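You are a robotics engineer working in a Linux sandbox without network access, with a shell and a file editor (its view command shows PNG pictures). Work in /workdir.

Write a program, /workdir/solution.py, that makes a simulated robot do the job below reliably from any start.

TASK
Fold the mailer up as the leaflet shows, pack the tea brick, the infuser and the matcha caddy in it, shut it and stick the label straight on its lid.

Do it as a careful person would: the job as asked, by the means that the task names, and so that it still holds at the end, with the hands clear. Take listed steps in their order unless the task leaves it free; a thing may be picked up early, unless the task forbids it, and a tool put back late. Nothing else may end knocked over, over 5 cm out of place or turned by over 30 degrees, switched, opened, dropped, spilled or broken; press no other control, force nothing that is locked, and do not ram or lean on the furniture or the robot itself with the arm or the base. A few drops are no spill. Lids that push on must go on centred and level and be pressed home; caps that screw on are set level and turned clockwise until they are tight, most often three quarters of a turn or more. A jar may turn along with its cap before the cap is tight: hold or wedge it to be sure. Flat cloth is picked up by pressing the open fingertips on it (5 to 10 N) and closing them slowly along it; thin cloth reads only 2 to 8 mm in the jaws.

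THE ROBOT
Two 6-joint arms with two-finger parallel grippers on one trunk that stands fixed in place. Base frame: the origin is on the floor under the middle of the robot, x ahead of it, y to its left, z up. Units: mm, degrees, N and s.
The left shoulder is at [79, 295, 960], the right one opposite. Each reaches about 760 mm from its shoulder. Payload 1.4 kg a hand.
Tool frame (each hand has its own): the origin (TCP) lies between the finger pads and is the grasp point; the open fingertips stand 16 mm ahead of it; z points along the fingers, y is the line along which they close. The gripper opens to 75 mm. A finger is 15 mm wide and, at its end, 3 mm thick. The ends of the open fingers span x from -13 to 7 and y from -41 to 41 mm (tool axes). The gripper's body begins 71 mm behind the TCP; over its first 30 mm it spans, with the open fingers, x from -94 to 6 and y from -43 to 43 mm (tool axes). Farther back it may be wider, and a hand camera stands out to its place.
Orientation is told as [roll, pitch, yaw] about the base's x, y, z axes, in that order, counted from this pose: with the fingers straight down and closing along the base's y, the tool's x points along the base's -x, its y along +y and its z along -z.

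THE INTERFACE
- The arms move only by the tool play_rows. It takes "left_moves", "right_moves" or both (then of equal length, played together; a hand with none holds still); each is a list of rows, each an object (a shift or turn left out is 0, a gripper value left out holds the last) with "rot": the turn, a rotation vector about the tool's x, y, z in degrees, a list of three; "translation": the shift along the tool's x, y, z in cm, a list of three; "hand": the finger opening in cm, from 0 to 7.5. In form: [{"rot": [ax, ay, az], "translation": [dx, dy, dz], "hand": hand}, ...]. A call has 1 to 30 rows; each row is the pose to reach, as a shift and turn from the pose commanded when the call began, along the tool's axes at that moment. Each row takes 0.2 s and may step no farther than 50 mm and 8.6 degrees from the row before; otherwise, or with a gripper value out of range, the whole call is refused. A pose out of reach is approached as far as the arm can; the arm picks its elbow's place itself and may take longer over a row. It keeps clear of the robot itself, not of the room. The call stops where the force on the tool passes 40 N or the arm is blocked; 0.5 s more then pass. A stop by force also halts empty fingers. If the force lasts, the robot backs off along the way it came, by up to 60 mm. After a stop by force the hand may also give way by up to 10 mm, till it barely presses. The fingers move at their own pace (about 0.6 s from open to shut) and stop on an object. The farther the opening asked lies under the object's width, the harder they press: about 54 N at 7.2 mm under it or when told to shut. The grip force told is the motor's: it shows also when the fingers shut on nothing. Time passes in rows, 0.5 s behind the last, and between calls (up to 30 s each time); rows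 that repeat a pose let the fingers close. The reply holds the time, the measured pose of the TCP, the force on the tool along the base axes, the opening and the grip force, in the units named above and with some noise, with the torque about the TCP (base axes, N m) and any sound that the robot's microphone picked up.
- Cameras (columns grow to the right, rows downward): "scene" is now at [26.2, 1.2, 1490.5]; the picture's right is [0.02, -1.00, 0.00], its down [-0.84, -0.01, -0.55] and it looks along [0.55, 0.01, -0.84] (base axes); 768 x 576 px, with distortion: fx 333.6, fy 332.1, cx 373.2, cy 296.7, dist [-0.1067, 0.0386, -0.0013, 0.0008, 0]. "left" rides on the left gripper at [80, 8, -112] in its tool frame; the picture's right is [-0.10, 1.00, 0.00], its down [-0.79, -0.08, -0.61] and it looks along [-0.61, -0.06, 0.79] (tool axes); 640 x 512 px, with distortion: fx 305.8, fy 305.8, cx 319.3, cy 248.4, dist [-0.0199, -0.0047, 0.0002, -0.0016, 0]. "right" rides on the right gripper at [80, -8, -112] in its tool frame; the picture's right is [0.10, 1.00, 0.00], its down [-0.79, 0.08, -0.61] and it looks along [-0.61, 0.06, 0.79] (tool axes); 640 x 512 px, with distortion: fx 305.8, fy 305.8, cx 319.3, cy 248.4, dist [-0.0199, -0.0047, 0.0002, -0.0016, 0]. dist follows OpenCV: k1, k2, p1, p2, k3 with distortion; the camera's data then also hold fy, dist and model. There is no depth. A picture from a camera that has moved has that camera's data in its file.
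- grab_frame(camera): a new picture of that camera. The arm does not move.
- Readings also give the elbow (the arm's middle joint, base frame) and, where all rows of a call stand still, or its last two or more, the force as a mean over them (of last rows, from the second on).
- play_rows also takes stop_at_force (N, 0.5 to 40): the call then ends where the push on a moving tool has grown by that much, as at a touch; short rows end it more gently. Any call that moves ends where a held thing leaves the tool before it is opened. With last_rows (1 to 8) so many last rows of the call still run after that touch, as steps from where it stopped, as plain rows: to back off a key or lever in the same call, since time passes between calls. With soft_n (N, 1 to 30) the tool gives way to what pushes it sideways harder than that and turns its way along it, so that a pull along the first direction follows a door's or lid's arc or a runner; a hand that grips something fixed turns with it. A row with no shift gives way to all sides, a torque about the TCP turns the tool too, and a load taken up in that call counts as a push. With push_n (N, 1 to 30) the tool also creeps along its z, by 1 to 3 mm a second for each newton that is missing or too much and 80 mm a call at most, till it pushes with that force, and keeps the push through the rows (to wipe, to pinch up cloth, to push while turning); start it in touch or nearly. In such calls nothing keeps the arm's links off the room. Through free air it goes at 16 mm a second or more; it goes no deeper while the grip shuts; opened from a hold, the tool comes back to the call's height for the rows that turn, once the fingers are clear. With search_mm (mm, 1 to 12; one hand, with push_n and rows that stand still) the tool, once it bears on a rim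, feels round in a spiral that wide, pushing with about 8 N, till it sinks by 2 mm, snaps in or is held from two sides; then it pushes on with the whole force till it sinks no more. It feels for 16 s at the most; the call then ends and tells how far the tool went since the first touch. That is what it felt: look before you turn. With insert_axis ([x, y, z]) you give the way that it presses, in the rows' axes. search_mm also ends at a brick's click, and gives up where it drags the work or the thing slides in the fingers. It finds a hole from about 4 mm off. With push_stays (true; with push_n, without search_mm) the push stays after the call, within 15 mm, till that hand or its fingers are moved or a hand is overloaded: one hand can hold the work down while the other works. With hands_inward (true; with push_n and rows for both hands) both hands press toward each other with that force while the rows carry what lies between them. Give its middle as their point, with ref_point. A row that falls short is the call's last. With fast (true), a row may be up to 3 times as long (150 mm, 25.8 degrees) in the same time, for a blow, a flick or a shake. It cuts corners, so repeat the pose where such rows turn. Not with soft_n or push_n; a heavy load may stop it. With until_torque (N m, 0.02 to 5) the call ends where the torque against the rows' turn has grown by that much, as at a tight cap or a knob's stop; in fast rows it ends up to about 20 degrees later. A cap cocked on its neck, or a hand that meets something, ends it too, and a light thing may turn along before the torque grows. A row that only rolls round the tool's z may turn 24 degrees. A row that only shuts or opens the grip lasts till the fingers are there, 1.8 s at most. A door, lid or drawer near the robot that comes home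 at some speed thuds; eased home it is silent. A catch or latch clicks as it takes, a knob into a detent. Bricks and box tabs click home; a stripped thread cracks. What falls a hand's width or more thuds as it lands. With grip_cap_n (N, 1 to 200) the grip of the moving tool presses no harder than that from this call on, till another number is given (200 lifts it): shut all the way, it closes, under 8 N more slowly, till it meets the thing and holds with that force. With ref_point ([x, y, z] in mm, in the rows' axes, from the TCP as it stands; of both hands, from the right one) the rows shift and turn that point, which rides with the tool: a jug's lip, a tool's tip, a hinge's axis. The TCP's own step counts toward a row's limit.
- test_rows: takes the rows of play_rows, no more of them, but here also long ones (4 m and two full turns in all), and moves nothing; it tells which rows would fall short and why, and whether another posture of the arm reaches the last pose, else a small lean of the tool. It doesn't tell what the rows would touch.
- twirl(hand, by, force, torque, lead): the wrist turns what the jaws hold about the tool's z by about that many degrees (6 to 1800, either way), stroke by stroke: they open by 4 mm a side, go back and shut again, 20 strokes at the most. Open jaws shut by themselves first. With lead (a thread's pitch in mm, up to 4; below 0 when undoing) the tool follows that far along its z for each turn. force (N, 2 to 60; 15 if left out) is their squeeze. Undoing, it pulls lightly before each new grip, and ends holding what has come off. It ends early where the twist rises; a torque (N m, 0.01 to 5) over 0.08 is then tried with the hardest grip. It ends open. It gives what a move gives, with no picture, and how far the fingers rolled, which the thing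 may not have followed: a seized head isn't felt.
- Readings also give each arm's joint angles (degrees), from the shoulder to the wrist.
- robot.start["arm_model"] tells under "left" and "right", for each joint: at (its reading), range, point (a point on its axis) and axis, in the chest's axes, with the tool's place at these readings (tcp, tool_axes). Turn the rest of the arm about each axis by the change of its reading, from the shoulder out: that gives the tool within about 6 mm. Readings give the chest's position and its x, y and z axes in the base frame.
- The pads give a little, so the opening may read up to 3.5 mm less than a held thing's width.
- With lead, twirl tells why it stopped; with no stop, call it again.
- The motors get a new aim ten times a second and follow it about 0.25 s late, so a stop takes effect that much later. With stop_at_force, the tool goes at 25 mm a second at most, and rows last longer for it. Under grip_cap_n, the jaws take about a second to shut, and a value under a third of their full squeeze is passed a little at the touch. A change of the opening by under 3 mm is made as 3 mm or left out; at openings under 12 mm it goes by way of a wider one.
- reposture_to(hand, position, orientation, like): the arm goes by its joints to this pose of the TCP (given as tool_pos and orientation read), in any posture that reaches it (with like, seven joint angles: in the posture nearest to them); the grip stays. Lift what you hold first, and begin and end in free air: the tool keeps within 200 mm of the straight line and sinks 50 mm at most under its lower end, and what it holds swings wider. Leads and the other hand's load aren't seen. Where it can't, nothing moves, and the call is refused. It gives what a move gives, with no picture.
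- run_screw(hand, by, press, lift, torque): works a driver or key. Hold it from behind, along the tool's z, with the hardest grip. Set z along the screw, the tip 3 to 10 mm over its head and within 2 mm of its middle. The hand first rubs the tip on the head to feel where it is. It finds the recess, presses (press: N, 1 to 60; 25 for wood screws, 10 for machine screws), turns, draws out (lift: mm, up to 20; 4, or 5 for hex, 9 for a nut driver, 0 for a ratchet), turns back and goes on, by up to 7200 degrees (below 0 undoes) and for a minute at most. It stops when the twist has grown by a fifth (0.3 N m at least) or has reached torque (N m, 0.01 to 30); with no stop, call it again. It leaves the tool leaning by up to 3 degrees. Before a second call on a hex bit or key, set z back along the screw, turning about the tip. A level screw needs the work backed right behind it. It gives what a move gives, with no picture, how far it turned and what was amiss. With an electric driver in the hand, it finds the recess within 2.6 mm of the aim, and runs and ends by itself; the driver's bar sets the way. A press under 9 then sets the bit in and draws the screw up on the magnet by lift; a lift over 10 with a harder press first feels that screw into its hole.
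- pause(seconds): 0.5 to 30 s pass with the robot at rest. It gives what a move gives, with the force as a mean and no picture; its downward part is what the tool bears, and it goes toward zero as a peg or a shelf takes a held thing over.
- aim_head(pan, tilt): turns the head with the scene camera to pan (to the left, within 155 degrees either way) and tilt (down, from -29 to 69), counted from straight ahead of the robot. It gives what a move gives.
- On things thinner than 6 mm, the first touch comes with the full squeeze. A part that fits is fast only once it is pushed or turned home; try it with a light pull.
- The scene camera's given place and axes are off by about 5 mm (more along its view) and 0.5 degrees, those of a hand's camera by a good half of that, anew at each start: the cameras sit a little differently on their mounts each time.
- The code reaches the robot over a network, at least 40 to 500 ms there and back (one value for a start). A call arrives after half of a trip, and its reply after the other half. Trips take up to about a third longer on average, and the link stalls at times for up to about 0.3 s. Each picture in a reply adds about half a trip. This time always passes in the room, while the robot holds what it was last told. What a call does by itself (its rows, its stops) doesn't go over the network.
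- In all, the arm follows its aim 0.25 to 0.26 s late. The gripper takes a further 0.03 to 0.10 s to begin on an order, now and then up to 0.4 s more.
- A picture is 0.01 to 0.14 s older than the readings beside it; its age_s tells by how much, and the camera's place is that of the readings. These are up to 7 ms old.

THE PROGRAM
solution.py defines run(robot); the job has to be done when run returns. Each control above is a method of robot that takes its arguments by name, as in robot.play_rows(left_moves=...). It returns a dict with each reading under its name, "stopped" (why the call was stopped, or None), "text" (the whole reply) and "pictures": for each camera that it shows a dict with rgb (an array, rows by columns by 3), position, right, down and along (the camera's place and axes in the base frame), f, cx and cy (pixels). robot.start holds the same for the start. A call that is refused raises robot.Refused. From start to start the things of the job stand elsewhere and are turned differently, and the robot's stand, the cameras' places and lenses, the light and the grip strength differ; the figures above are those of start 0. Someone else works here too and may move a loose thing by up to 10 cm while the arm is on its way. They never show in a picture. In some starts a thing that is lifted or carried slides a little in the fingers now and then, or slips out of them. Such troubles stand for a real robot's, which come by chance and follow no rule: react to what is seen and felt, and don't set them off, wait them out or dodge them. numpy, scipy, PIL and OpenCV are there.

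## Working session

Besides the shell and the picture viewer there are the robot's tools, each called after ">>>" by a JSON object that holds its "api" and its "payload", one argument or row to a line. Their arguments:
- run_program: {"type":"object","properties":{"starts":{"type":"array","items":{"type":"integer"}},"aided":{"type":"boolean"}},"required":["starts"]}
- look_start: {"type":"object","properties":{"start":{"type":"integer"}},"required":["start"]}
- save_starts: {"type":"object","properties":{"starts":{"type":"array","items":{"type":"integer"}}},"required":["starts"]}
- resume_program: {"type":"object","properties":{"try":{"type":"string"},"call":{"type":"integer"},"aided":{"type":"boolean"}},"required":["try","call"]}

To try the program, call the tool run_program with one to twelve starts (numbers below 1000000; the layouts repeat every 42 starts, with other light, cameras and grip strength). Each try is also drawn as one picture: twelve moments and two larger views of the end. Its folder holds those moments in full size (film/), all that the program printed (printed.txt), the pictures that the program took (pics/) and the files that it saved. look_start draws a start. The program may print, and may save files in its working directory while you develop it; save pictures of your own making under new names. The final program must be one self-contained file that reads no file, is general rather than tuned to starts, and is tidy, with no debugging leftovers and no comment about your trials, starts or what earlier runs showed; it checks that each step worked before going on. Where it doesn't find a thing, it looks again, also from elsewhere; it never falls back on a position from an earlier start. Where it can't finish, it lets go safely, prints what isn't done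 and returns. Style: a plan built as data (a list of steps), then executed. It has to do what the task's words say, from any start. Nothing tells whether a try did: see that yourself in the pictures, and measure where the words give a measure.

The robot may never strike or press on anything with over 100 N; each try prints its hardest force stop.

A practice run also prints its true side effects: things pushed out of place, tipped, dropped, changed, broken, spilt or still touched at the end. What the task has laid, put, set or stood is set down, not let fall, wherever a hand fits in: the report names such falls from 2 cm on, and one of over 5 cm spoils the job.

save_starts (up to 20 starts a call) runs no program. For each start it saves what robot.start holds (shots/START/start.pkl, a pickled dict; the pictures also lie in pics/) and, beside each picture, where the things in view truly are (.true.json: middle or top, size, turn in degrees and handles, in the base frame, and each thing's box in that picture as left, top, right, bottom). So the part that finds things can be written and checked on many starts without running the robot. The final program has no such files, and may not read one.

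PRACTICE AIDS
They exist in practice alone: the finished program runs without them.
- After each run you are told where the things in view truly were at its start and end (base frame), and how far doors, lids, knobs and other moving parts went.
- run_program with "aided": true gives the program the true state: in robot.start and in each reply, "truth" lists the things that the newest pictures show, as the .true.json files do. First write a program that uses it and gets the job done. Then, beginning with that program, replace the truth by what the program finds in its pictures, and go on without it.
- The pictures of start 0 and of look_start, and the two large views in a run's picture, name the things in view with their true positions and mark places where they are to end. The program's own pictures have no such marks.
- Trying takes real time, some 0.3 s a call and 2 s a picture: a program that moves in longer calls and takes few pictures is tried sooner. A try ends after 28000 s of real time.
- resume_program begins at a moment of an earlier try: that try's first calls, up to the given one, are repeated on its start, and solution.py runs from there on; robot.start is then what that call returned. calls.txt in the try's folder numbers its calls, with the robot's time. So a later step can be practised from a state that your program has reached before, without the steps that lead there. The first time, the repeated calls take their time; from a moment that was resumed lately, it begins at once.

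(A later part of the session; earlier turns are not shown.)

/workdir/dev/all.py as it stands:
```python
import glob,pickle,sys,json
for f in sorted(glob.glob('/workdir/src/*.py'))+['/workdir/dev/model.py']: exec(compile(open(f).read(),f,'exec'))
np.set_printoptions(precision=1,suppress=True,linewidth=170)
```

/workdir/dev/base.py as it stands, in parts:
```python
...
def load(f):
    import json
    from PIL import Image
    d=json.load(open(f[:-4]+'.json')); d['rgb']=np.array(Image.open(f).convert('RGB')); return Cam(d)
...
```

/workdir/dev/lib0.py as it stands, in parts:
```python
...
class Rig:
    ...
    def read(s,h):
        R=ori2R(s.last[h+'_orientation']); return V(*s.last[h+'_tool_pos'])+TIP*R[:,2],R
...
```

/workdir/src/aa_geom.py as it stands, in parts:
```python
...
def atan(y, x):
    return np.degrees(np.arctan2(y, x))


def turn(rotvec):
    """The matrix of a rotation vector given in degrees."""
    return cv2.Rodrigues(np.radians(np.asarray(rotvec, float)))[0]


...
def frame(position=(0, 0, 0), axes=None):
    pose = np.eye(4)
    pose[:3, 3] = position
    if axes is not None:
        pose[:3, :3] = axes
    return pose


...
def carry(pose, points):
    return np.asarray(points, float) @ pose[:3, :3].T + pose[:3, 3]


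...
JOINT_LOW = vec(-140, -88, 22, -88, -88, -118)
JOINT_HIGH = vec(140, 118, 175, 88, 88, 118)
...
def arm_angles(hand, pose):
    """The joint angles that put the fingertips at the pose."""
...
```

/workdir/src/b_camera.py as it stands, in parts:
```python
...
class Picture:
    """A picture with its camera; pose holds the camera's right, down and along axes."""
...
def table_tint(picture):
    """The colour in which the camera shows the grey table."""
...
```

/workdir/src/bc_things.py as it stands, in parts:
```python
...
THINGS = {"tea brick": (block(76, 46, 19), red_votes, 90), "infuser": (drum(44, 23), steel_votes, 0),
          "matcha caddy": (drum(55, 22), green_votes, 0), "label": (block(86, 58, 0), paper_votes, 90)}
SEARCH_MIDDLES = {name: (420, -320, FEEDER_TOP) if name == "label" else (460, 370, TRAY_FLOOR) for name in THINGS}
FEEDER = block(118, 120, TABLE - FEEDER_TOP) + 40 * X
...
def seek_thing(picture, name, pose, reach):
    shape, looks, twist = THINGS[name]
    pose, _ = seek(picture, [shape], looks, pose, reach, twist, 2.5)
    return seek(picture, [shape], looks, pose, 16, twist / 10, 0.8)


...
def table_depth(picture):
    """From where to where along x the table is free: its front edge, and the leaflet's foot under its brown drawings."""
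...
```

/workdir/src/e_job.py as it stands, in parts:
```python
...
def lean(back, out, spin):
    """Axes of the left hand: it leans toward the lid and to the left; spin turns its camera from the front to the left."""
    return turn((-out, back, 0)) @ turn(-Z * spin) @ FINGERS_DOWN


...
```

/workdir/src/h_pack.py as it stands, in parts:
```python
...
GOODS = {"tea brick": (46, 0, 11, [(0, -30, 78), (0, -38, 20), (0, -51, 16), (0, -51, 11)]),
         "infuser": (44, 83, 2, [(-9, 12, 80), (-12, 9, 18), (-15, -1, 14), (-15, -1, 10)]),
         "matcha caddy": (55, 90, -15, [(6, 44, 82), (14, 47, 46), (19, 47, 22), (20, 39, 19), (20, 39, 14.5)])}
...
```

View /tmp/a.png

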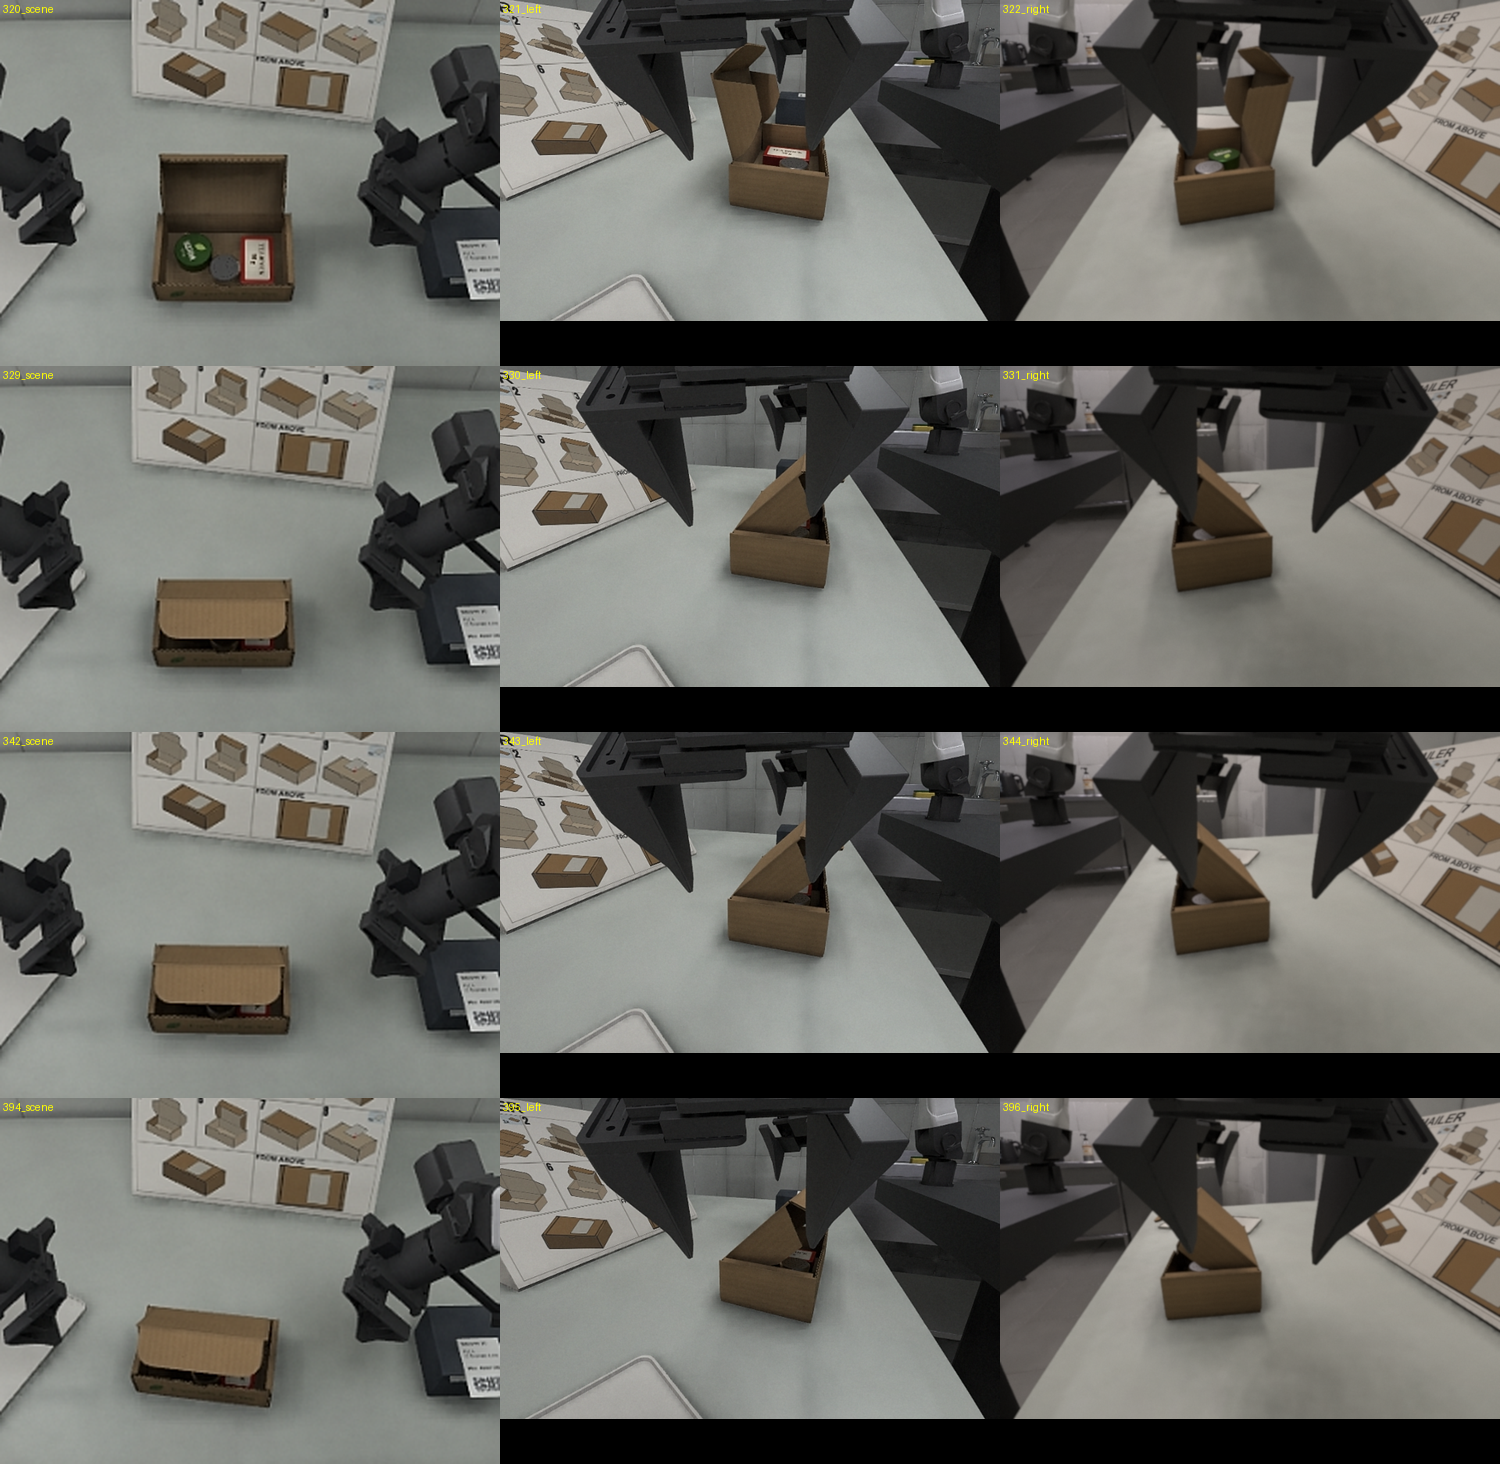

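>>> {"api": "save_starts", "payload": {
  "starts": [20,21,22,23,24,25,26,27,28,29,30,31]
}}

```text
shots/20: start.pkl, pics/000_scene.true.json, pics/000_right.true.json, pics/000_left.true.json
shots/21: start.pkl, pics/000_scene.true.json, pics/000_right.true.json, pics/000_left.true.json
shots/22: start.pkl, pics/000_scene.true.json, pics/000_right.true.json, pics/000_left.true.json
shots/23: start.pkl, pics/000_scene.true.json, pics/000_right.true.json, pics/000_left.true.json
shots/24: start.pkl, pics/000_scene.true.json, pics/000_right.true.json, pics/000_left.true.json
shots/25: start.pkl, pics/000_scene.true.json, pics/000_right.true.json, pics/000_left.true.json
shots/26: start.pkl, pics/000_scene.true.json, pics/000_right.true.json, pics/000_left.true.json
shots/27: start.pkl, pics/000_scene.true.json, pics/000_right.true.json, pics/000_left.true.json
shots/28: start.pkl, pics/000_scene.true.json, pics/000_right.true.json, pics/000_left.true.json
shots/29: start.pkl, pics/000_scene.true.json, pics/000_right.true.json, pics/000_left.true.json
shots/30: start.pkl, pics/000_scene.true.json, pics/000_right.true.json, pics/000_left.true.json
shots/31: start.pkl, pics/000_scene.true.json, pics/000_right.true.json, pics/000_left.true.json
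```

```bash
cd /workdir && cat dev/rooms.py; echo ------; cat dev/rooms2.py; echo ------; cat dev/dry.py; echo -----; sed -n 60,122p src/bc_things.py
```

```text
exec(open('/workdir/dev/data.py').read())
def things(k):
    T={}
    for f in glob.glob(f'/workdir/shots/{k}/pics/*.true.json'): T.update({t['name']:t for t in json.load(open(f))['things']})
    return T
def rect(t):
    a,b=t['size'][:2]; return carry(frame(t['centre'],turn(Z*t['yaw'])),[(a/2,b/2,0),(-a/2,b/2,0),(-a/2,-b/2,0),(a/2,-b/2,0)])[:,:2]
out={}
for k in range(20):
    T={}
    for f in glob.glob(f'/workdir/runs/0[89]*_start{k}/state_5.pkl'): T.update(pickle.load(open(f,'rb'))['all'])
    for kk in (k+126,k+84,k+42,k): T.update(things(kk))
    if 'label feeder' not in T or 'order tray' not in T or 'mailer' not in T: print(k,'incomplete'); continue
    S=pickle.load(open(f'/workdir/shots/{k}/start.pkl','rb')); p=Picture(S['pictures']['scene']); p.rgb/=table_tint(p)
    fr,re_=table_depth(p); f=rect(T['label feeder']); t=rect(T['order tray']); m=T['mailer']
    room=dict(front=fr,rear=re_,left=min(T[n]['centre'][1] for n in GOODS if n in T),right=f[:,1].max())
    out[k]=dict(room=room,T=T,feeder=f,tray=t)
    j=Job.__new__(Job); j.room=room; j.folds={}; a=work_place(j)[:2,3]; j.folds={1:1}; b=work_place(j)[0,3]
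    print(k,{a:int(b) for a,b in room.items()},'box',np.int32(m['centre'][:2]),int(m['yaw']+90),'feeder x',int(f[:,0].min()),int(f[:,0].max()),'yaw',int(T['label feeder']['yaw']+90),'tray y',int(t[:,1].min()),'work',np.int32(a),int(b))
pickle.dump(out,open('/workdir/dev/rooms.pkl','wb'))
------
import pickle,glob
R=pickle.load(open('/workdir/dev/rooms.pkl','rb'))
for d in sorted(glob.glob('/workdir/runs/*_start*')):
    k=int(d.split('start')[-1])%42
    if k in R or int(d.split('/')[-1][:3])<99: continue
    try: S=pickle.load(open(d+'/state_5.pkl','rb'))
    except Exception: continue
    R[k]=dict(T=S['all'],room=S['job']['room'])
pickle.dump(R,open('/workdir/dev/rooms.pkl','wb'))
print([(k,int(r['room']['rear']),*([int(t['centre'][0]-96-r['room']['rear']),int(t['centre'][1]-r['T']['mailer']['centre'][1]),int(t['yaw']+90),int(t['centre'][0]-r['T']['mailer']['centre'][0])] if (t:=r['T'].get('mailer leaflet')) else [])) for k,r in sorted(R.items())])
------
# dry run on a perfect robot: python3 dev/dry.py first last [layouts]
exec(open('/workdir/dev/data.py').read())
import traceback
from multiprocessing import Pool
ROOMS=pickle.load(open('/workdir/dev/rooms.pkl','rb')); ERROR_MEAN[:]=0
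class Fake:
    class Refused(Exception): pass
    def __init__(s):
        s.p={h:frame((270,480*SIDE[h],940),FINGERS_DOWN) for h in HANDS}; s.g={h:75. for h in HANDS}; s.start=s.reply()
    def reply(s):
        r=dict(text='click',stopped=None,t=0)
        for h in HANDS:
            r[h+'_tool_pos']=(s.p[h]@frame(-TIP*Z))[:3,3]; r[h+'_orientation']=Rotation.from_matrix(s.p[h][:3,:3]@FINGERS_DOWN).as_euler('xyz',degrees=True)
            r[h+'_opening']=max(s.g[h],2.); r[h+'_ft_force']=(0,0,20)
        return r
W={}; ROWS=[0]
def note(k,v): W[k]=min(W.get(k,999),v)
def fake_play(g,rows,options):
    f=g.robot; n=len(next(iter(rows.values()))); ROWS[0]+=n+4
    st=[x for x in traceback.extract_stack() if '/src/' in x.filename and x.name not in('move','braced','steer','bear')]; w=f'{st[-1].name}:{st[-1].lineno}'
    F=R['T']['label feeder']; FI=inverse(frame(F['centre'],turn(Z*F['yaw']))); fs=vec(*F['size'])/2
    for i in range(n):
        for h,some in rows.items(): f.p[h],f.g[h]=some[i].pose,some[i].grip
        if i%3 and i<n-1: continue
        for h,some in rows.items():
            p=f.p[h]; q=arm_angles(h,p); m=np.minimum(q-JOINT_LOW,JOINT_HIGH-q); note((w,h[0],f'J{m.argmin()+1}'),m.min()+3)
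            Lv=arm_levers(h,q); s=np.degrees(Lv.T@some[i].push/JOINT_STIFFNESS)
            if np.linalg.norm(some[i].push)>8: note((w,h[0],'stretch'),(q[2]-ELBOW_CRANK)-40)
            note((w,h[0],f'strain{np.abs(s).argmax()+1}'),18-np.abs(s).max())
            H=hulls(h,round(f.g[h])); body=carry(p,np.vstack([x for k,(E,x) in H.items() if k[0]!='f'])); C,r=arm_spheres(h,p)
            P=np.vstack([body,C[:4]]); r4=np.r_[np.zeros(len(body)),r[:4]]
            note((w,h[0],'table'),(P[:,2]-r4).min()-TABLE); note((w,h[0],'plate'),(box_sd(P,(-200,-400,800),(165,400,862))-r4).min()-9)
            note((w,h[0],'feeder'),(box_sd(carry(FI,P),-fs,fs)-r4).min())
            if STEP<13:
                for k in GOODS:
                    if k in R['T']: c=R['T'][k]['centre']; note((w,h[0],'goods'),(box_sd(P,(c[0]-30,c[1]-30,700),(c[0]+30,c[1]+30,770))-r4).min())
    g.take(f.reply())
    for h,some in rows.items():
        H=g.hands[h]; H.aim=H.angles; H.grip=some[-1].grip; H.push=some[-1].push; H.command=f.p[h]
    return n,False
Rig.play=fake_play; Rig.swing=lambda g,h,pose:fake_play(g,{h:[At(pose,g.hands[h].grip,0)]},{})
Hand.goal=Hand.pose=property(lambda s:J.rig.robot.p[s.name])
def fake_sight(j,*a): j.folds={**j.folds,**j.expected}; j.expected={}
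Job.sight=fake_sight; require=lambda *a:None; Rig.look=lambda g,c:None
seek_mailer=lambda p,box,folds:(box@nudge(OFF),1); seek_thing=lambda p,name,*a:(J.places[name],1)
OFF=np.zeros(6)
def layout(k):
    global J,R,STEP
    R=ROOMS[k]; J=Job(Rig(Fake())); T=R['T']; m=T['mailer']; J.box=on_table(*m['centre'][:2],m['yaw']+90); J.room=R['room']; out={}
    for n in THINGS:
        t=T.get(n) or T['label feeder' if n=='label' else 'order tray']; J.places[n]=frame((*t['centre'][:2],SEARCH_MIDDLES[n][2]),turn(Z*((t.get('yaw',0)+90*(n=='label' or n not in T)+90)%180-90)))
    for STEP,(title,action,check,*args) in enumerate(PLAN[:B]):
        W.clear(); ROWS[0]=0; action(J,*args); fake_sight(J)
        if action is prise_front: J.box=J.box@nudge((12,0,0,0,0,-2))
        if STEP>=A: out[STEP]=(ROWS[0],dict(W))
    return out
def nop(*a): pass
PLAN=[(t,nop if a in(survey,calibrate) else a,*r) for t,a,*r in PLAN]
if __name__=='__main__':
    A,B=map(int,sys.argv[1:3]); ks=[int(k) for k in sys.argv[3:]] or list(ROOMS)
    res=Pool(8).map(layout,ks)
    for s in range(A,B):
        agg={}
        for k,o in zip(ks,res):
            for key,v in o[s][1].items():
                if v<(30 if key[2]=="plate" else 8): agg.setdefault(key,[]).append((round(v),k))
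        print(s,PLAN[s][1].__name__,f'{res[0][s][0]/5:.0f}s')
        for key,l in agg.items(): print('    ',*key,' '.join(f"{(18-v if key[2].startswith('strain') else v+40 if key[2]=='stretch' else v-3 if key[2][0]=='J' else v)}@{k}" for v,k in sorted(l)[:6]),f'+{len(l)-6}'*(len(l)>6))
-----


def paper_votes(rgb, step):
    blue = closed(rgb[..., 2], 9 / step)
    return np.where(blue > 0, np.clip(8 * (blue / np.percentile(blue, 97) - 0.66), -1, 1), 0)


# name: its shape, how it looks, how far it may be turned before it looks the same
THINGS = {"tea brick": (block(76, 46, 19), red_votes, 90), "infuser": (drum(44, 23), steel_votes, 0),
          "matcha caddy": (drum(55, 22), green_votes, 0), "label": (block(86, 58, 0), paper_votes, 90)}
SEARCH_MIDDLES = {name: (420, -320, FEEDER_TOP) if name == "label" else (460, 370, TRAY_FLOOR) for name in THINGS}
FEEDER = block(118, 120, TABLE - FEEDER_TOP) + 40 * X


def chart(picture, middle, half, step):
    """The picture as seen from above, on a level square grid; rows go along x."""
    ticks = step * np.arange(-half, half + 1)
    pixels = picture.project(middle + np.stack(np.meshgrid(ticks, ticks, [0], indexing="ij"), -1)[:, :, 0])
    return cv2.remap(picture.rgb, np.float32(pixels), None, cv2.INTER_LINEAR)


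def seek(picture, parts, looks, pose, reach, twist, step):
    """Slides and turns a thing of convex parts to where it fits best. Returns that pose and a score of up to 1."""
    eye, middle = picture.pose[:3, 3], carry(pose, np.vstack(parts).mean(0))

    def cast(pose):
        rays = [carry(pose, part) - eye for part in parts]
        return [(eye + ray * (middle[2] - eye[2]) / np.minimum(ray[:, 2:], -1) - middle)[:, 1::-1] / step for ray in rays]

    half, spare = int(np.linalg.norm(np.vstack(cast(pose)), axis=1).max() + 20 / step), int(reach / step)
    ground = np.float32(looks(chart(picture, middle, half + spare, step), step))
    fits = []
    for yaw in np.linspace(-twist, twist, 21 if twist else 1):
        turned, inside = pose @ frame(axes=turn(Z * yaw)), np.zeros((2 * half + 1,) * 2, np.float32)
        for corners in cast(turned):
            cv2.fillConvexPoly(inside, cv2.convexHull(np.int32(16 * (corners + half))), 1, shift=4)
        stamp = 2 * inside - cv2.dilate(inside, disc(20 / step))
        _, score, _, (column, row) = cv2.minMaxLoc(cv2.matchTemplate(ground, stamp / np.abs(stamp).sum(), cv2.TM_CCORR))
        fits.append((frame(step * vec(row - spare, column - spare, 0)) @ turned, score))
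    return max(fits, key=lambda fit: fit[1])


def seek_thing(picture, name, pose, reach):
    shape, looks, twist = THINGS[name]
    pose, _ = seek(picture, [shape], looks, pose, reach, twist, 2.5)
    return seek(picture, [shape], looks, pose, 16, twist / 10, 0.8)


def seek_mailer(picture, box, folds):
    parts = [carry(panel_pose(name, folds), np.c_[outline, np.full(len(outline), CARD)])
             for name, (*_, outline) in PANELS.items()]
    box, _ = seek(picture, parts, card_votes, box, 220, 60, 5)
    return seek(picture, parts, card_votes, box, 30, 10, 2.5)


def table_depth(picture):
    """From where to where along x the table is free: its front edge, and the leaflet's foot under its brown drawings."""
    rgb, ticks = chart(picture, vec(550, 0, TABLE), 100, 4), np.arange(150, 951, 4)
    blue = np.percentile(rgb[..., 2], 70, axis=1)
    labels, _ = ndimage.label(closed(card_colours(rgb)[2], 5))
    drawings = (labels > 0) & (labels != 1 + np.bincount(labels.ravel())[1:].argmax())
    behind = ticks[(drawings.sum(1) > 8) & (ticks > 550)]
    return ticks[np.argmax(blue > 0.75 * np.median(blue))], min(behind, default=950) - 35
```

```bash
cd /workdir && sed -n 1,75p src/f_fold.py; cat > dev/rooms3.py <<'E'
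exec(open('/workdir/dev/data.py').read())
R=pickle.load(open('/workdir/dev/rooms.pkl','rb'))
for k in map(int,sys.argv[1:]):
    T={}
    for f in glob.glob(f'/workdir/shots/{k}/pics/*.true.json'): T.update({t['name']:t for t in json.load(open(f))['things']})
    d=sorted(glob.glob(f'/workdir/runs/*_start{k}'))[-1]; f=d+'/pics/003_scene'
    m=json.load(open(f+'.json')); m['rgb']=cv2.imread(f+'.png')[...,::-1]; p=Picture(m); p.rgb/=table_tint(p)
    fr,re_=table_depth(p)
    for n in THINGS:
        pl,s=seek_thing(p,n,frame(SEARCH_MIDDLES[n]),330)
        if n not in T: T[n]=dict(centre=pl[:3,3],yaw=atan(pl[1,0],pl[0,0])-90*(n=='label')); print(k,'guess',n)
        if n=='label':
            right=carry(pl,FEEDER)[:,1].max()
            if 'label feeder' not in T: T['label feeder']=dict(centre=carry(pl,(40,0,-38)),yaw=T['label']['yaw'],size=(120,118,75))
    R[k]=dict(T=T,room=dict(front=fr,rear=re_,left=min(T[n]['centre'][1] for n in GOODS),right=right))
pickle.dump(R,open('/workdir/dev/rooms.pkl','wb'))
for k,r in sorted(R.items()):
    T=r['T']; print(k,[int(v) for v in r['room'].values()],*[(n[:3],*[int(v) for v in T[n]['centre'][:2]],int(T[n].get('yaw',0))) if n in T else None for n in ('mailer','order tray',*GOODS,'label')])
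E
python3 dev/rooms3.py 20 21 22 23 24 25 26 27 28 29 30 31 | tr -d "',"
```

```text
# ---------------------------------------------------------------- getting ready

VIEWS = [((-20, 290, 150), (-25, 10, 20)), ((-10, 60, 110), (0, 10, 45)), ((-10, 0, 60), (-25, -10, 30)),
         ((20, 90, 55), (-48, 24, -12)), ((60, 100, 110), (0, 55, 0)), ((-80, 34, 55), (-35, 35, 90)),
         ((-10, 65, 88), (0, 50, 90)), ((0, 200, 130), (-5, 30, 90))]


def survey(job):
    """Finds the flat blank and the things around it with the head's camera."""
    scene = job.search_mailer(0.7)
    found, _, _ = fit_mailer([scene], job.box, {}, {"box": (10, 10, 3), scene: (5, 5, 8, 0.5, 0.5, 0.5)})
    job.rig.head_error = job.rig.head_error @ inverse(scene.pose) @ found[scene]
    job.box, scene.pose = found["box"], found[scene]
    for hand in HANDS:
        job.rig.look(hand)  # a camera's first picture sets its white balance
    for name in THINGS:
        job.search_thing(name, 230)
    job.room = dict(zip(("front", "rear"), table_depth(scene)), left=min(job.places[name][1, 3] for name in GOODS),
                    right=carry(job.places["label"], FEEDER)[:, 1].max())


def is_surveyed(job):
    return bool(job.room)


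def work_place(job):
    """While the blank is flat it has to fit between the table's edge and the leaflet, and leave the hand room to prise."""
    x, y = min(np.clip(job.room["front"] + 122, 422, 436), job.room["rear"] - 272), job.between_things(-25, 290, 240)
    if job.folds.get("back", 0) >= 25:
        return on_table(np.interp(y, (20, 105), (429, 414)), y, 20)
    if job.folds.get("front", 0) >= 15:
        return on_table(x, y, 20)
    return on_table(max(x, 350), y, np.interp(x, (315, 343), (35, 20)))


def is_in_reach(job):
    return (np.abs(gap(job.box, work_place(job))) < (9, 16, 1, 1, 1, 4.5)).all()


def slide_blank(job, target):
    """Both hands press on the card and slide it."""
    spot = vec(82, 104, CARD) if job.box[0, 3] < 365 and job.folds.get("back", 0) < 8 else vec(0, 104, CARD)
    paths = {}
    for hand, s in SIDE.items():
        points = [carry(between(job.box, target, share), spot * (1, s, 1)) for share in (0, 0.5, 1)]
        start, *stops = (frame(point, lean(min((420 - point[0]) / 5, 0), s * 33, 0)) for point in points)
        push = 3 * unit(points[2] - points[0] + 1e-6) - 5 * Z
        paths[hand] = [At(frame(100 * Z) @ start, 0, speed=220), At(frame(15 * Z) @ start, speed=120), At(start, speed=30),
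                       At(push=-5 * Z), *(At(stop, push=push, rows=4) for stop in stops), At(rows=2), At(push=0, rows=6),
                       At(frame(100 * Z) @ stops[1], speed=150)]
    job.rig.move(paths, speed=60)
    job.stand_back()
    job.box, _ = seek_mailer(job.rig.look("scene"), target, job.folds)
    job.sight(())


def bring_in_reach(job):
    for _ in range(3):
        if not is_in_reach(job):
            slide_blank(job, work_place(job))


def calibrate(job, hand):
    """Looks at the blank from several postures to learn where the fingertips truly are."""
    arm, views, sightings = job.hands[hand], [], []
    for point, axes in VIEWS:
        job.move(hand, [to(point, lean(*axes), grip=75), At()], base=on_table(415, np.clip(job.box[1, 3], -60, 70), 0), speed=220)
        views.append((arm.settled, job.rig.look(hand)))
    before = job.box
    job.stand_back()
    job.sight(())
    require(np.linalg.norm(gap(job.box, before)) < 2, "the blank has moved meanwhile")
    tips = fingertip_pixels([picture for _, picture in views])
0 [330 771 348 -242] (mai 475 54 -97) (ord 492 354 -83) (tea 488 349 -79) (inf 569 364 -83) (mat 407 348 -83) (lab 472 -301 -129)
1 [258 695 338 -278] (mai 392 -33 -89) (ord 470 349 -79) (tea 466 345 -75) (inf 546 365 -79) (mat 386 338 -79) (lab 458 -340 -92)
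2 [310 787 281 -307] (mai 456 -72 -107) (ord 494 301 105) (tea 497 306 109) (inf 418 281 105) (mat 577 319 105) (lab 522 -370 -98)
3 [194 659 267 -324] (mai 284 -55 -71) (ord 402 298 72) (tea 408 300 76) (inf 328 322 72) (mat 482 267 72) (lab 299 -394 -84)
4 [322 779 316 -246] (mai 442 -27 -95) (ord 538 325 -97) (tea 533 321 -93) (inf 616 316 -97) (mat 454 339 -97) (lab 450 -351 -58)
5 [194 699 354 -206] (mai 302 72 -120) (ord 389 372 -103) (tea 383 369 -99) (inf 465 354 -103) (mat 307 396 -103) (lab 368 -267 -126)
6 [226 835 439 -155] (mai 332 151 -96) (ord 439 445 -94) (tea 434 441 -90) (inf 517 439 -94) (mat 355 456 -94) (lab 355 -217 -95)
7 [318 767 416 -182] (mai 458 55 -111) (ord 523 423 -95) (tea 517 420 -91) (inf 600 416 -95) (mat 439 436 -95) (lab 519 -245 -115)
8 [274 743 429 -137] (mai 405 65 -75) (ord 505 436 95) (tea 510 440 99) (inf 427 429 95) (mat 590 438 95) (lab 457 -222 -74)
9 [266 759 334 -251] (mai 401 38 -87) (ord 461 340 -83) (tea 457 336 -79) (inf 538 350 -83) (mat 376 334 -83) (lab 418 -314 -117)
10 [266 735 296 -235] (mai 396 -19 -104) (ord 438 374 177) (tea 434 379 -179) (inf 434 296 177) (mat 447 459 177) (lab 398 -332 -65)
11 [314 803 387 -207] (mai 457 84 -101) (ord 488 423 68) (tea 494 425 72) (inf 415 452 68) (mat 565 387 68) (lab 473 -270 -89)
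12 [222 651 385 -224] (mai 367 49 -62) (ord 462 411 73) (tea 468 413 77) (inf 388 434 73) (mat 542 381 73) (lab 388 -300 -86)
13 [226 691 359 -229] (mai 327 62 -103) (ord 442 385 -104) (tea 436 382 -100) (inf 518 365 -104) (mat 361 410 -104) (lab 423 -315 -72)
14 [226 679 228 -355] (mai 350 -131 -89) (ord 369 275 -53) (tea 367 269 -49) (inf 431 322 -53) (mat 298 228 -53) (lab 357 -416 -94)
15 [270 735 353 -180] (mai 384 51 -93) (ord 501 401 -128) (tea 495 400 -124) (inf 563 353 -128) (mat 437 456 -128) (lab 409 -244 -110)
16 [218 663 300 -272] (mai 342 9 -108) (ord 400 308 -80) (tea 396 303 -76) (inf 477 321 -80) (mat 315 299 -80) (lab 403 -376 -63)
17 [218 631 287 -340] (mai 326 -70 -83) (ord 431 306 -98) (tea 425 303 -94) (inf 508 295 -98) (mat 347 324 -98) (lab 407 -410 -82)
18 [190 599 350 -236] (mai 313 32 -82) (ord 409 423 153) (tea 408 429 157) (inf 374 353 153) (mat 452 496 153) (lab 359 -304 -88)
19 [186 615 274 -307] (mai 311 -13 -94) (ord 373 277 -93) (tea 368 274 -89) (inf 451 273 -93) (mat 289 287 -93) (lab 376 -376 -117)
20 [210 647 369 -194] (mai 333 105 -67) None (tea 453 413 67) (inf 377 446 63) (mat 520 369 63) (lab 370 -268 -114)
21 [186 651 274 -315] (mai 296 -5 -66) (ord 382 325 57) (tea 389 325 61) (inf 317 367 57) (mat 451 274 57) (lab 308 -369 -115)
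22 [358 799 366 -166] (mai 474 64 -97) None (tea 613 381 101) (inf 531 366 97) (mat 694 382 97) (lab 547 -242 -109)
23 [222 707 276 -286] (mai 347 -49 -108) None (tea 455 288 -71) (inf 535 313 -75) (mat 376 276 -75) (lab 348 -356 -93)
24 [218 675 324 -245] (mai 354 -21 -79) None (tea 418 350 -107) (inf 496 324 -111) (mat 346 387 -111) (lab 392 -308 -117)
25 [314 723 460 -151] (mai 438 117 -99) None (tea 544 462 -78) (inf 626 477 -82) (mat 464 460 -82) (lab 508 -214 -87)
26 [314 747 264 -292] (mai 471 -66 -75) (ord 546 290 -110) (tea 540 288 -106) (inf 619 264 -110) (mat 468 323 -110) (lab 482 -355 -112)
27 [186 615 318 -330] (mai 306 -12 -84) (ord 359 322 -88) (tea 354 318 -84) (inf 437 324 -88) (mat 273 324 -88) (lab 310 -390 -90)
28 [210 659 326 -299] (mai 348 -34 -93) (ord 397 367 64) (tea 403 368 68) (inf 326 401 64) (mat 471 326 64) (lab 357 -344 -98)
29 [370 803 338 -230] (mai 475 47 -106) (ord 540 350 85) (tea 545 354 89) (inf 462 356 85) (mat 624 338 85) (lab 534 -300 -107)
30 [270 723 297 -332] (mai 420 -76 -98) (ord 484 317 105) (tea 488 322 109) (inf 409 297 105) (mat 568 334 105) (lab 472 -388 -94)
31 [222 667 328 -262] (mai 322 12 -110) (ord 411 366 -119) (tea 405 365 -115) (inf 479 328 -119) (mat 340 412 -119) (lab 353 -322 -88)
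```

```bash
cd /workdir && cat > dev/t50.py <<'E'
exec(open('/workdir/dev/data.py').read())
def room(p):
    q=arm_angles('left',p); m=np.minimum(q-JOINT_LOW,JOINT_HIGH-q); return m.min(),m.argmin()+1
for dz in (7,45,60,100):
  print('dz',dz)
  for L in (0,25,35,45,55):
    row=[]
    for off in (-110,-90,-60,-30,0,30,60,90,110):
        ok=[r for r in range(100,800,5) if room(frame((60+r,300,746+dz),turn(Z*off)@lean(-L,0,0)))[0]>3]
        row.append(f'{ok[0]}-{ok[-1]}' if ok else '   -   ')
    print(L,*row)
E
python3 dev/t50.py; cat dev/data.py; cat dev/t35.py | head -30; python3 dev/t35.py 106
```

```text
dz 7
0 115-540 100-525 100-505 100-490 100-485 100-490 100-505 100-525 115-540
25    -    100-525 130-560 165-590 180-600 165-590 130-560 100-525    -   
35    -    180-520 125-580 205-625 225-640 205-625 125-580 180-520    -   
45    -    300-510 125-600 240-660 270-680 240-660 125-600 300-510    -   
55    -    465-485 170-615 265-690 300-715 265-690 170-615 465-485    -   
dz 45
0 100-535 100-520 100-500 100-485 100-480 100-485 100-500 100-520 100-535
25    -    100-520 100-555 125-585 145-595 125-585 100-555 100-520    -   
35    -    180-515 100-575 175-620 205-640 175-620 100-575 180-515    -   
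45    -    300-500 125-595 220-660 260-680 220-660 125-595 300-500    -   
55    -    465-470 170-615 260-690 305-715 260-690 170-615 465-470    -   
dz 60
0 100-535 100-520 100-500 100-480 100-475 100-480 100-500 100-520 100-535
25    -    100-515 100-555 100-580 105-590 100-580 100-555 100-515    -   
35    -    180-510 100-575 145-620 190-635 145-620 100-575 180-510    -   
45    -    300-495 125-595 205-655 250-680 205-655 125-595 300-495    -   
55    -    465-465 170-610 255-690 300-715 255-690 170-610 465-465    -   
dz 100
0 100-525 100-510 100-485 100-470 100-465 100-470 100-485 100-510 100-525
25    -    100-500 100-545 100-570 100-580 100-570 100-545 100-500    -   
35    -    180-495 100-565 100-610 105-630 100-610 100-565 180-495    -   
45    -    300-475 125-585 100-650 150-670 100-650 125-585 300-475    -   
55    -       -    170-605 125-685 275-710 125-685 170-605    -       -   
exec(open('/workdir/dev/all.py').read())
import os,time
from PIL import Image
NAMES={'front':'front wall','back':'back wall','lid':'lid','tuck':'tuck flap',**{f'{s} {a}':f'{s} {b}' for s in HANDS for a,b in (('front ear','front ear'),('back ear','back ear'),('outer','outer wall'),('top','wall top'),('inner','inner wall'),('wing','lid wing'))}}
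def spot(x,y,yaw): return frame((x,y,TABLE),turn(Z*yaw))
def pic(f):
    d=json.load(open(f[:-4]+'.json')); d['rgb']=np.array(Image.open(f).convert('RGB')); p=Picture(d); p.file=f; p.cam=f[:-4].split('_')[-1]; return p
def groups(run):
    """yields (call, pictures, box, folds, hands) at each saved state"""
    d=f'/workdir/runs/{run}'; calls={int(l.split()[0]):l.split()[3] for l in open(d+'/calls.txt') if l[0].isdigit()}
    fs=sorted(glob.glob(d+'/pics/*.png'),key=lambda f:int(f.split('/')[-1].split('_')[0])); G=[n for n,c in calls.items() if c=='grab_frame']
    M=dict(zip(G[::-1],fs[::-1]))
    for n in sorted(M):
        if not os.path.exists(f'{d}/state_{n}.pkl'): continue
        S=pickle.load(open(f'{d}/state_{n}.pkl','rb')); A=S['all']; P={}; k=n; H={}
        for h in HANDS: H[h]=Hand.__new__(Hand); H[h].__dict__.update(S['hands'][h])
        while k in M:
            p=pic(M[k]); k-=1
            if p.cam in H: p.pose=H[p.cam].camera
            P.setdefault(p.cam,p)
        m=A['mailer']
        if m['tilt']<2: yield n,P,spot(*m['centre'][:2],m['yaw']+90),{k:A['mailer '+v]['now'] for k,v in NAMES.items() if 'mailer '+v in A},H
def draw(p,cam,box,folds,name,zoom=1):
    v=p.placed(cam); im=cv2.resize(p.rgb,None,fx=zoom,fy=zoom,interpolation=cv2.INTER_CUBIC)
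    for px,c in ((p.outline[0],(0,255,0)),(silhouette(v,panel_poses(box,folds))[1],(255,0,0))):
        px=np.round((px[p.shows(px,1)]+.5)*zoom-.5).astype(int); im[px[:,1],px[:,0]]=c
    Image.fromarray(im).save(name)
def looks(run):
    d=f'/workdir/runs/{run}'; L=pickle.load(open(d+'/looks.pkl','rb'))
    fs=sorted(glob.glob(d+'/pics/*.png'),key=lambda f:int(f.split('/')[-1].split('_')[0]))[-len(L):]
    for l,f in zip(L,fs):
        assert f.endswith(l['cam']+'.png'); l['file']=f
        A=l['all']
        if 'mailer' in A: m=A['mailer']; l['tbox']=spot(*m['centre'][:2],m['yaw']+90); l['tfolds']={k:A['mailer '+v]['now'] for k,v in NAMES.items() if 'mailer '+v in A}
    return L
def lpic(l):
    p=pic(l['file']); p.rgb/=l['tint']; p.pose=l['pose']; return p
def lhand(l):
    H=Hand.__new__(Hand); H.__dict__.update(l['hand']); return H
exec(open('/workdir/dev/data.py').read())
for d in sorted(glob.glob(f'runs/{sys.argv[1]}_*')):
    L=looks(d[5:]); L=[l for l in L if 'is_packed' in l['by']]
    if L:
        l=L[-1]; I=inverse(l['tbox']); print(d[5:],*[(k[:3],carry(I,l['all'][k]['centre']).round().tolist(),round(l['all'][k].get('tilt',0))) for k in GOODS],round((l['all']['tea brick']['yaw']-l['all']['mailer']['yaw']+45)%90-45))
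106_start102 ('tea', [3.0, -45.0, 12.0], 0) ('inf', [-11.0, 0.0, 14.0], 0) ('mat', [21.0, 42.0, 14.0], 0) -1
106_start103 ('tea', [-1.0, -45.0, 12.0], 0) ('inf', [-12.0, 2.0, 14.0], 0) ('mat', [17.0, 43.0, 14.0], 0) 0
106_start18 ('tea', [1.0, -46.0, 12.0], 0) ('inf', [-12.0, -1.0, 14.0], 0) ('mat', [20.0, 43.0, 14.0], 0) 0
106_start42 ('tea', [3.0, -47.0, 12.0], 0) ('inf', [-12.0, -1.0, 14.0], 0) ('mat', [21.0, 43.0, 14.0], 0) -1
106_start47 ('tea', [-2.0, -44.0, 12.0], 0) ('inf', [-12.0, 2.0, 14.0], 0) ('mat', [20.0, 43.0, 14.0], 0) -1
106_start50 ('tea', [0.0, -46.0, 12.0], 0) ('inf', [-12.0, 2.0, 14.0], 0) ('mat', [21.0, 43.0, 14.0], 0) 0
106_start51 ('tea', [-1.0, -46.0, 12.0], 0) ('inf', [-12.0, -1.0, 14.0], 0) ('mat', [17.0, 45.0, 14.0], 0) 0
106_start52 ('tea', [2.0, -46.0, 12.0], 0) ('inf', [-12.0, -1.0, 14.0], 0) ('mat', [21.0, 46.0, 14.0], 0) 0
106_start54 ('tea', [-1.0, -44.0, 12.0], 0) ('inf', [-11.0, 2.0, 14.0], 0) ('mat', [19.0, 45.0, 14.0], 0) 0
106_start56 ('tea', [2.0, -45.0, 12.0], 0) ('inf', [-11.0, 0.0, 14.0], 0) ('mat', [18.0, 43.0, 14.0], 0) 0
106_start57 ('tea', [-1.0, -46.0, 12.0], 0) ('inf', [-11.0, -1.0, 14.0], 0) ('mat', [20.0, 44.0, 14.0], 0) 2
106_start87 ('tea', [-1.0, -45.0, 12.0], 0) ('inf', [-13.0, 1.0, 14.0], 0) ('mat', [21.0, 39.0, 14.0], 0) 0
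```

```bash
cd /workdir; cat dev/all.py | head -70; ls dev | tr '\n' ' '
```

```text
import glob,pickle,sys,json
for f in sorted(glob.glob('/workdir/src/*.py'))+['/workdir/dev/model.py']: exec(compile(open(f).read(),f,'exec'))
np.set_printoptions(precision=1,suppress=True,linewidth=170)
all.py base.py c1.py cal.py calfit.pkl cam.py data.py dbg.py dbg_old.py dry.py e.py fake.py final_107.py fit.py kin.py l label_073.py lay.py lib0.py mk.sh model.py mont.py opt.py p.py q room.py rooms.pkl rooms.py rooms2.py rooms3.py s s1.py sub.py t1.py t10.py t11.py t12.py t13.py t14.py t15.py t16.py t17.py t18.py t19.py t2.py t20.py t21.py t22.py t23.py t24.py t25.py t26.py t27.py t28.py t29.py t3.py t30.py t31.py t32.py t33.py t34.py t35.py t36.py t37.py t38.py t39.py t4.py t40.py t41.py t42.py t43.py t5.py t50.py t6.py t7.py t8.py t9.py tk v1.py v2.py v3.py v4.py v5.py z.py 
```

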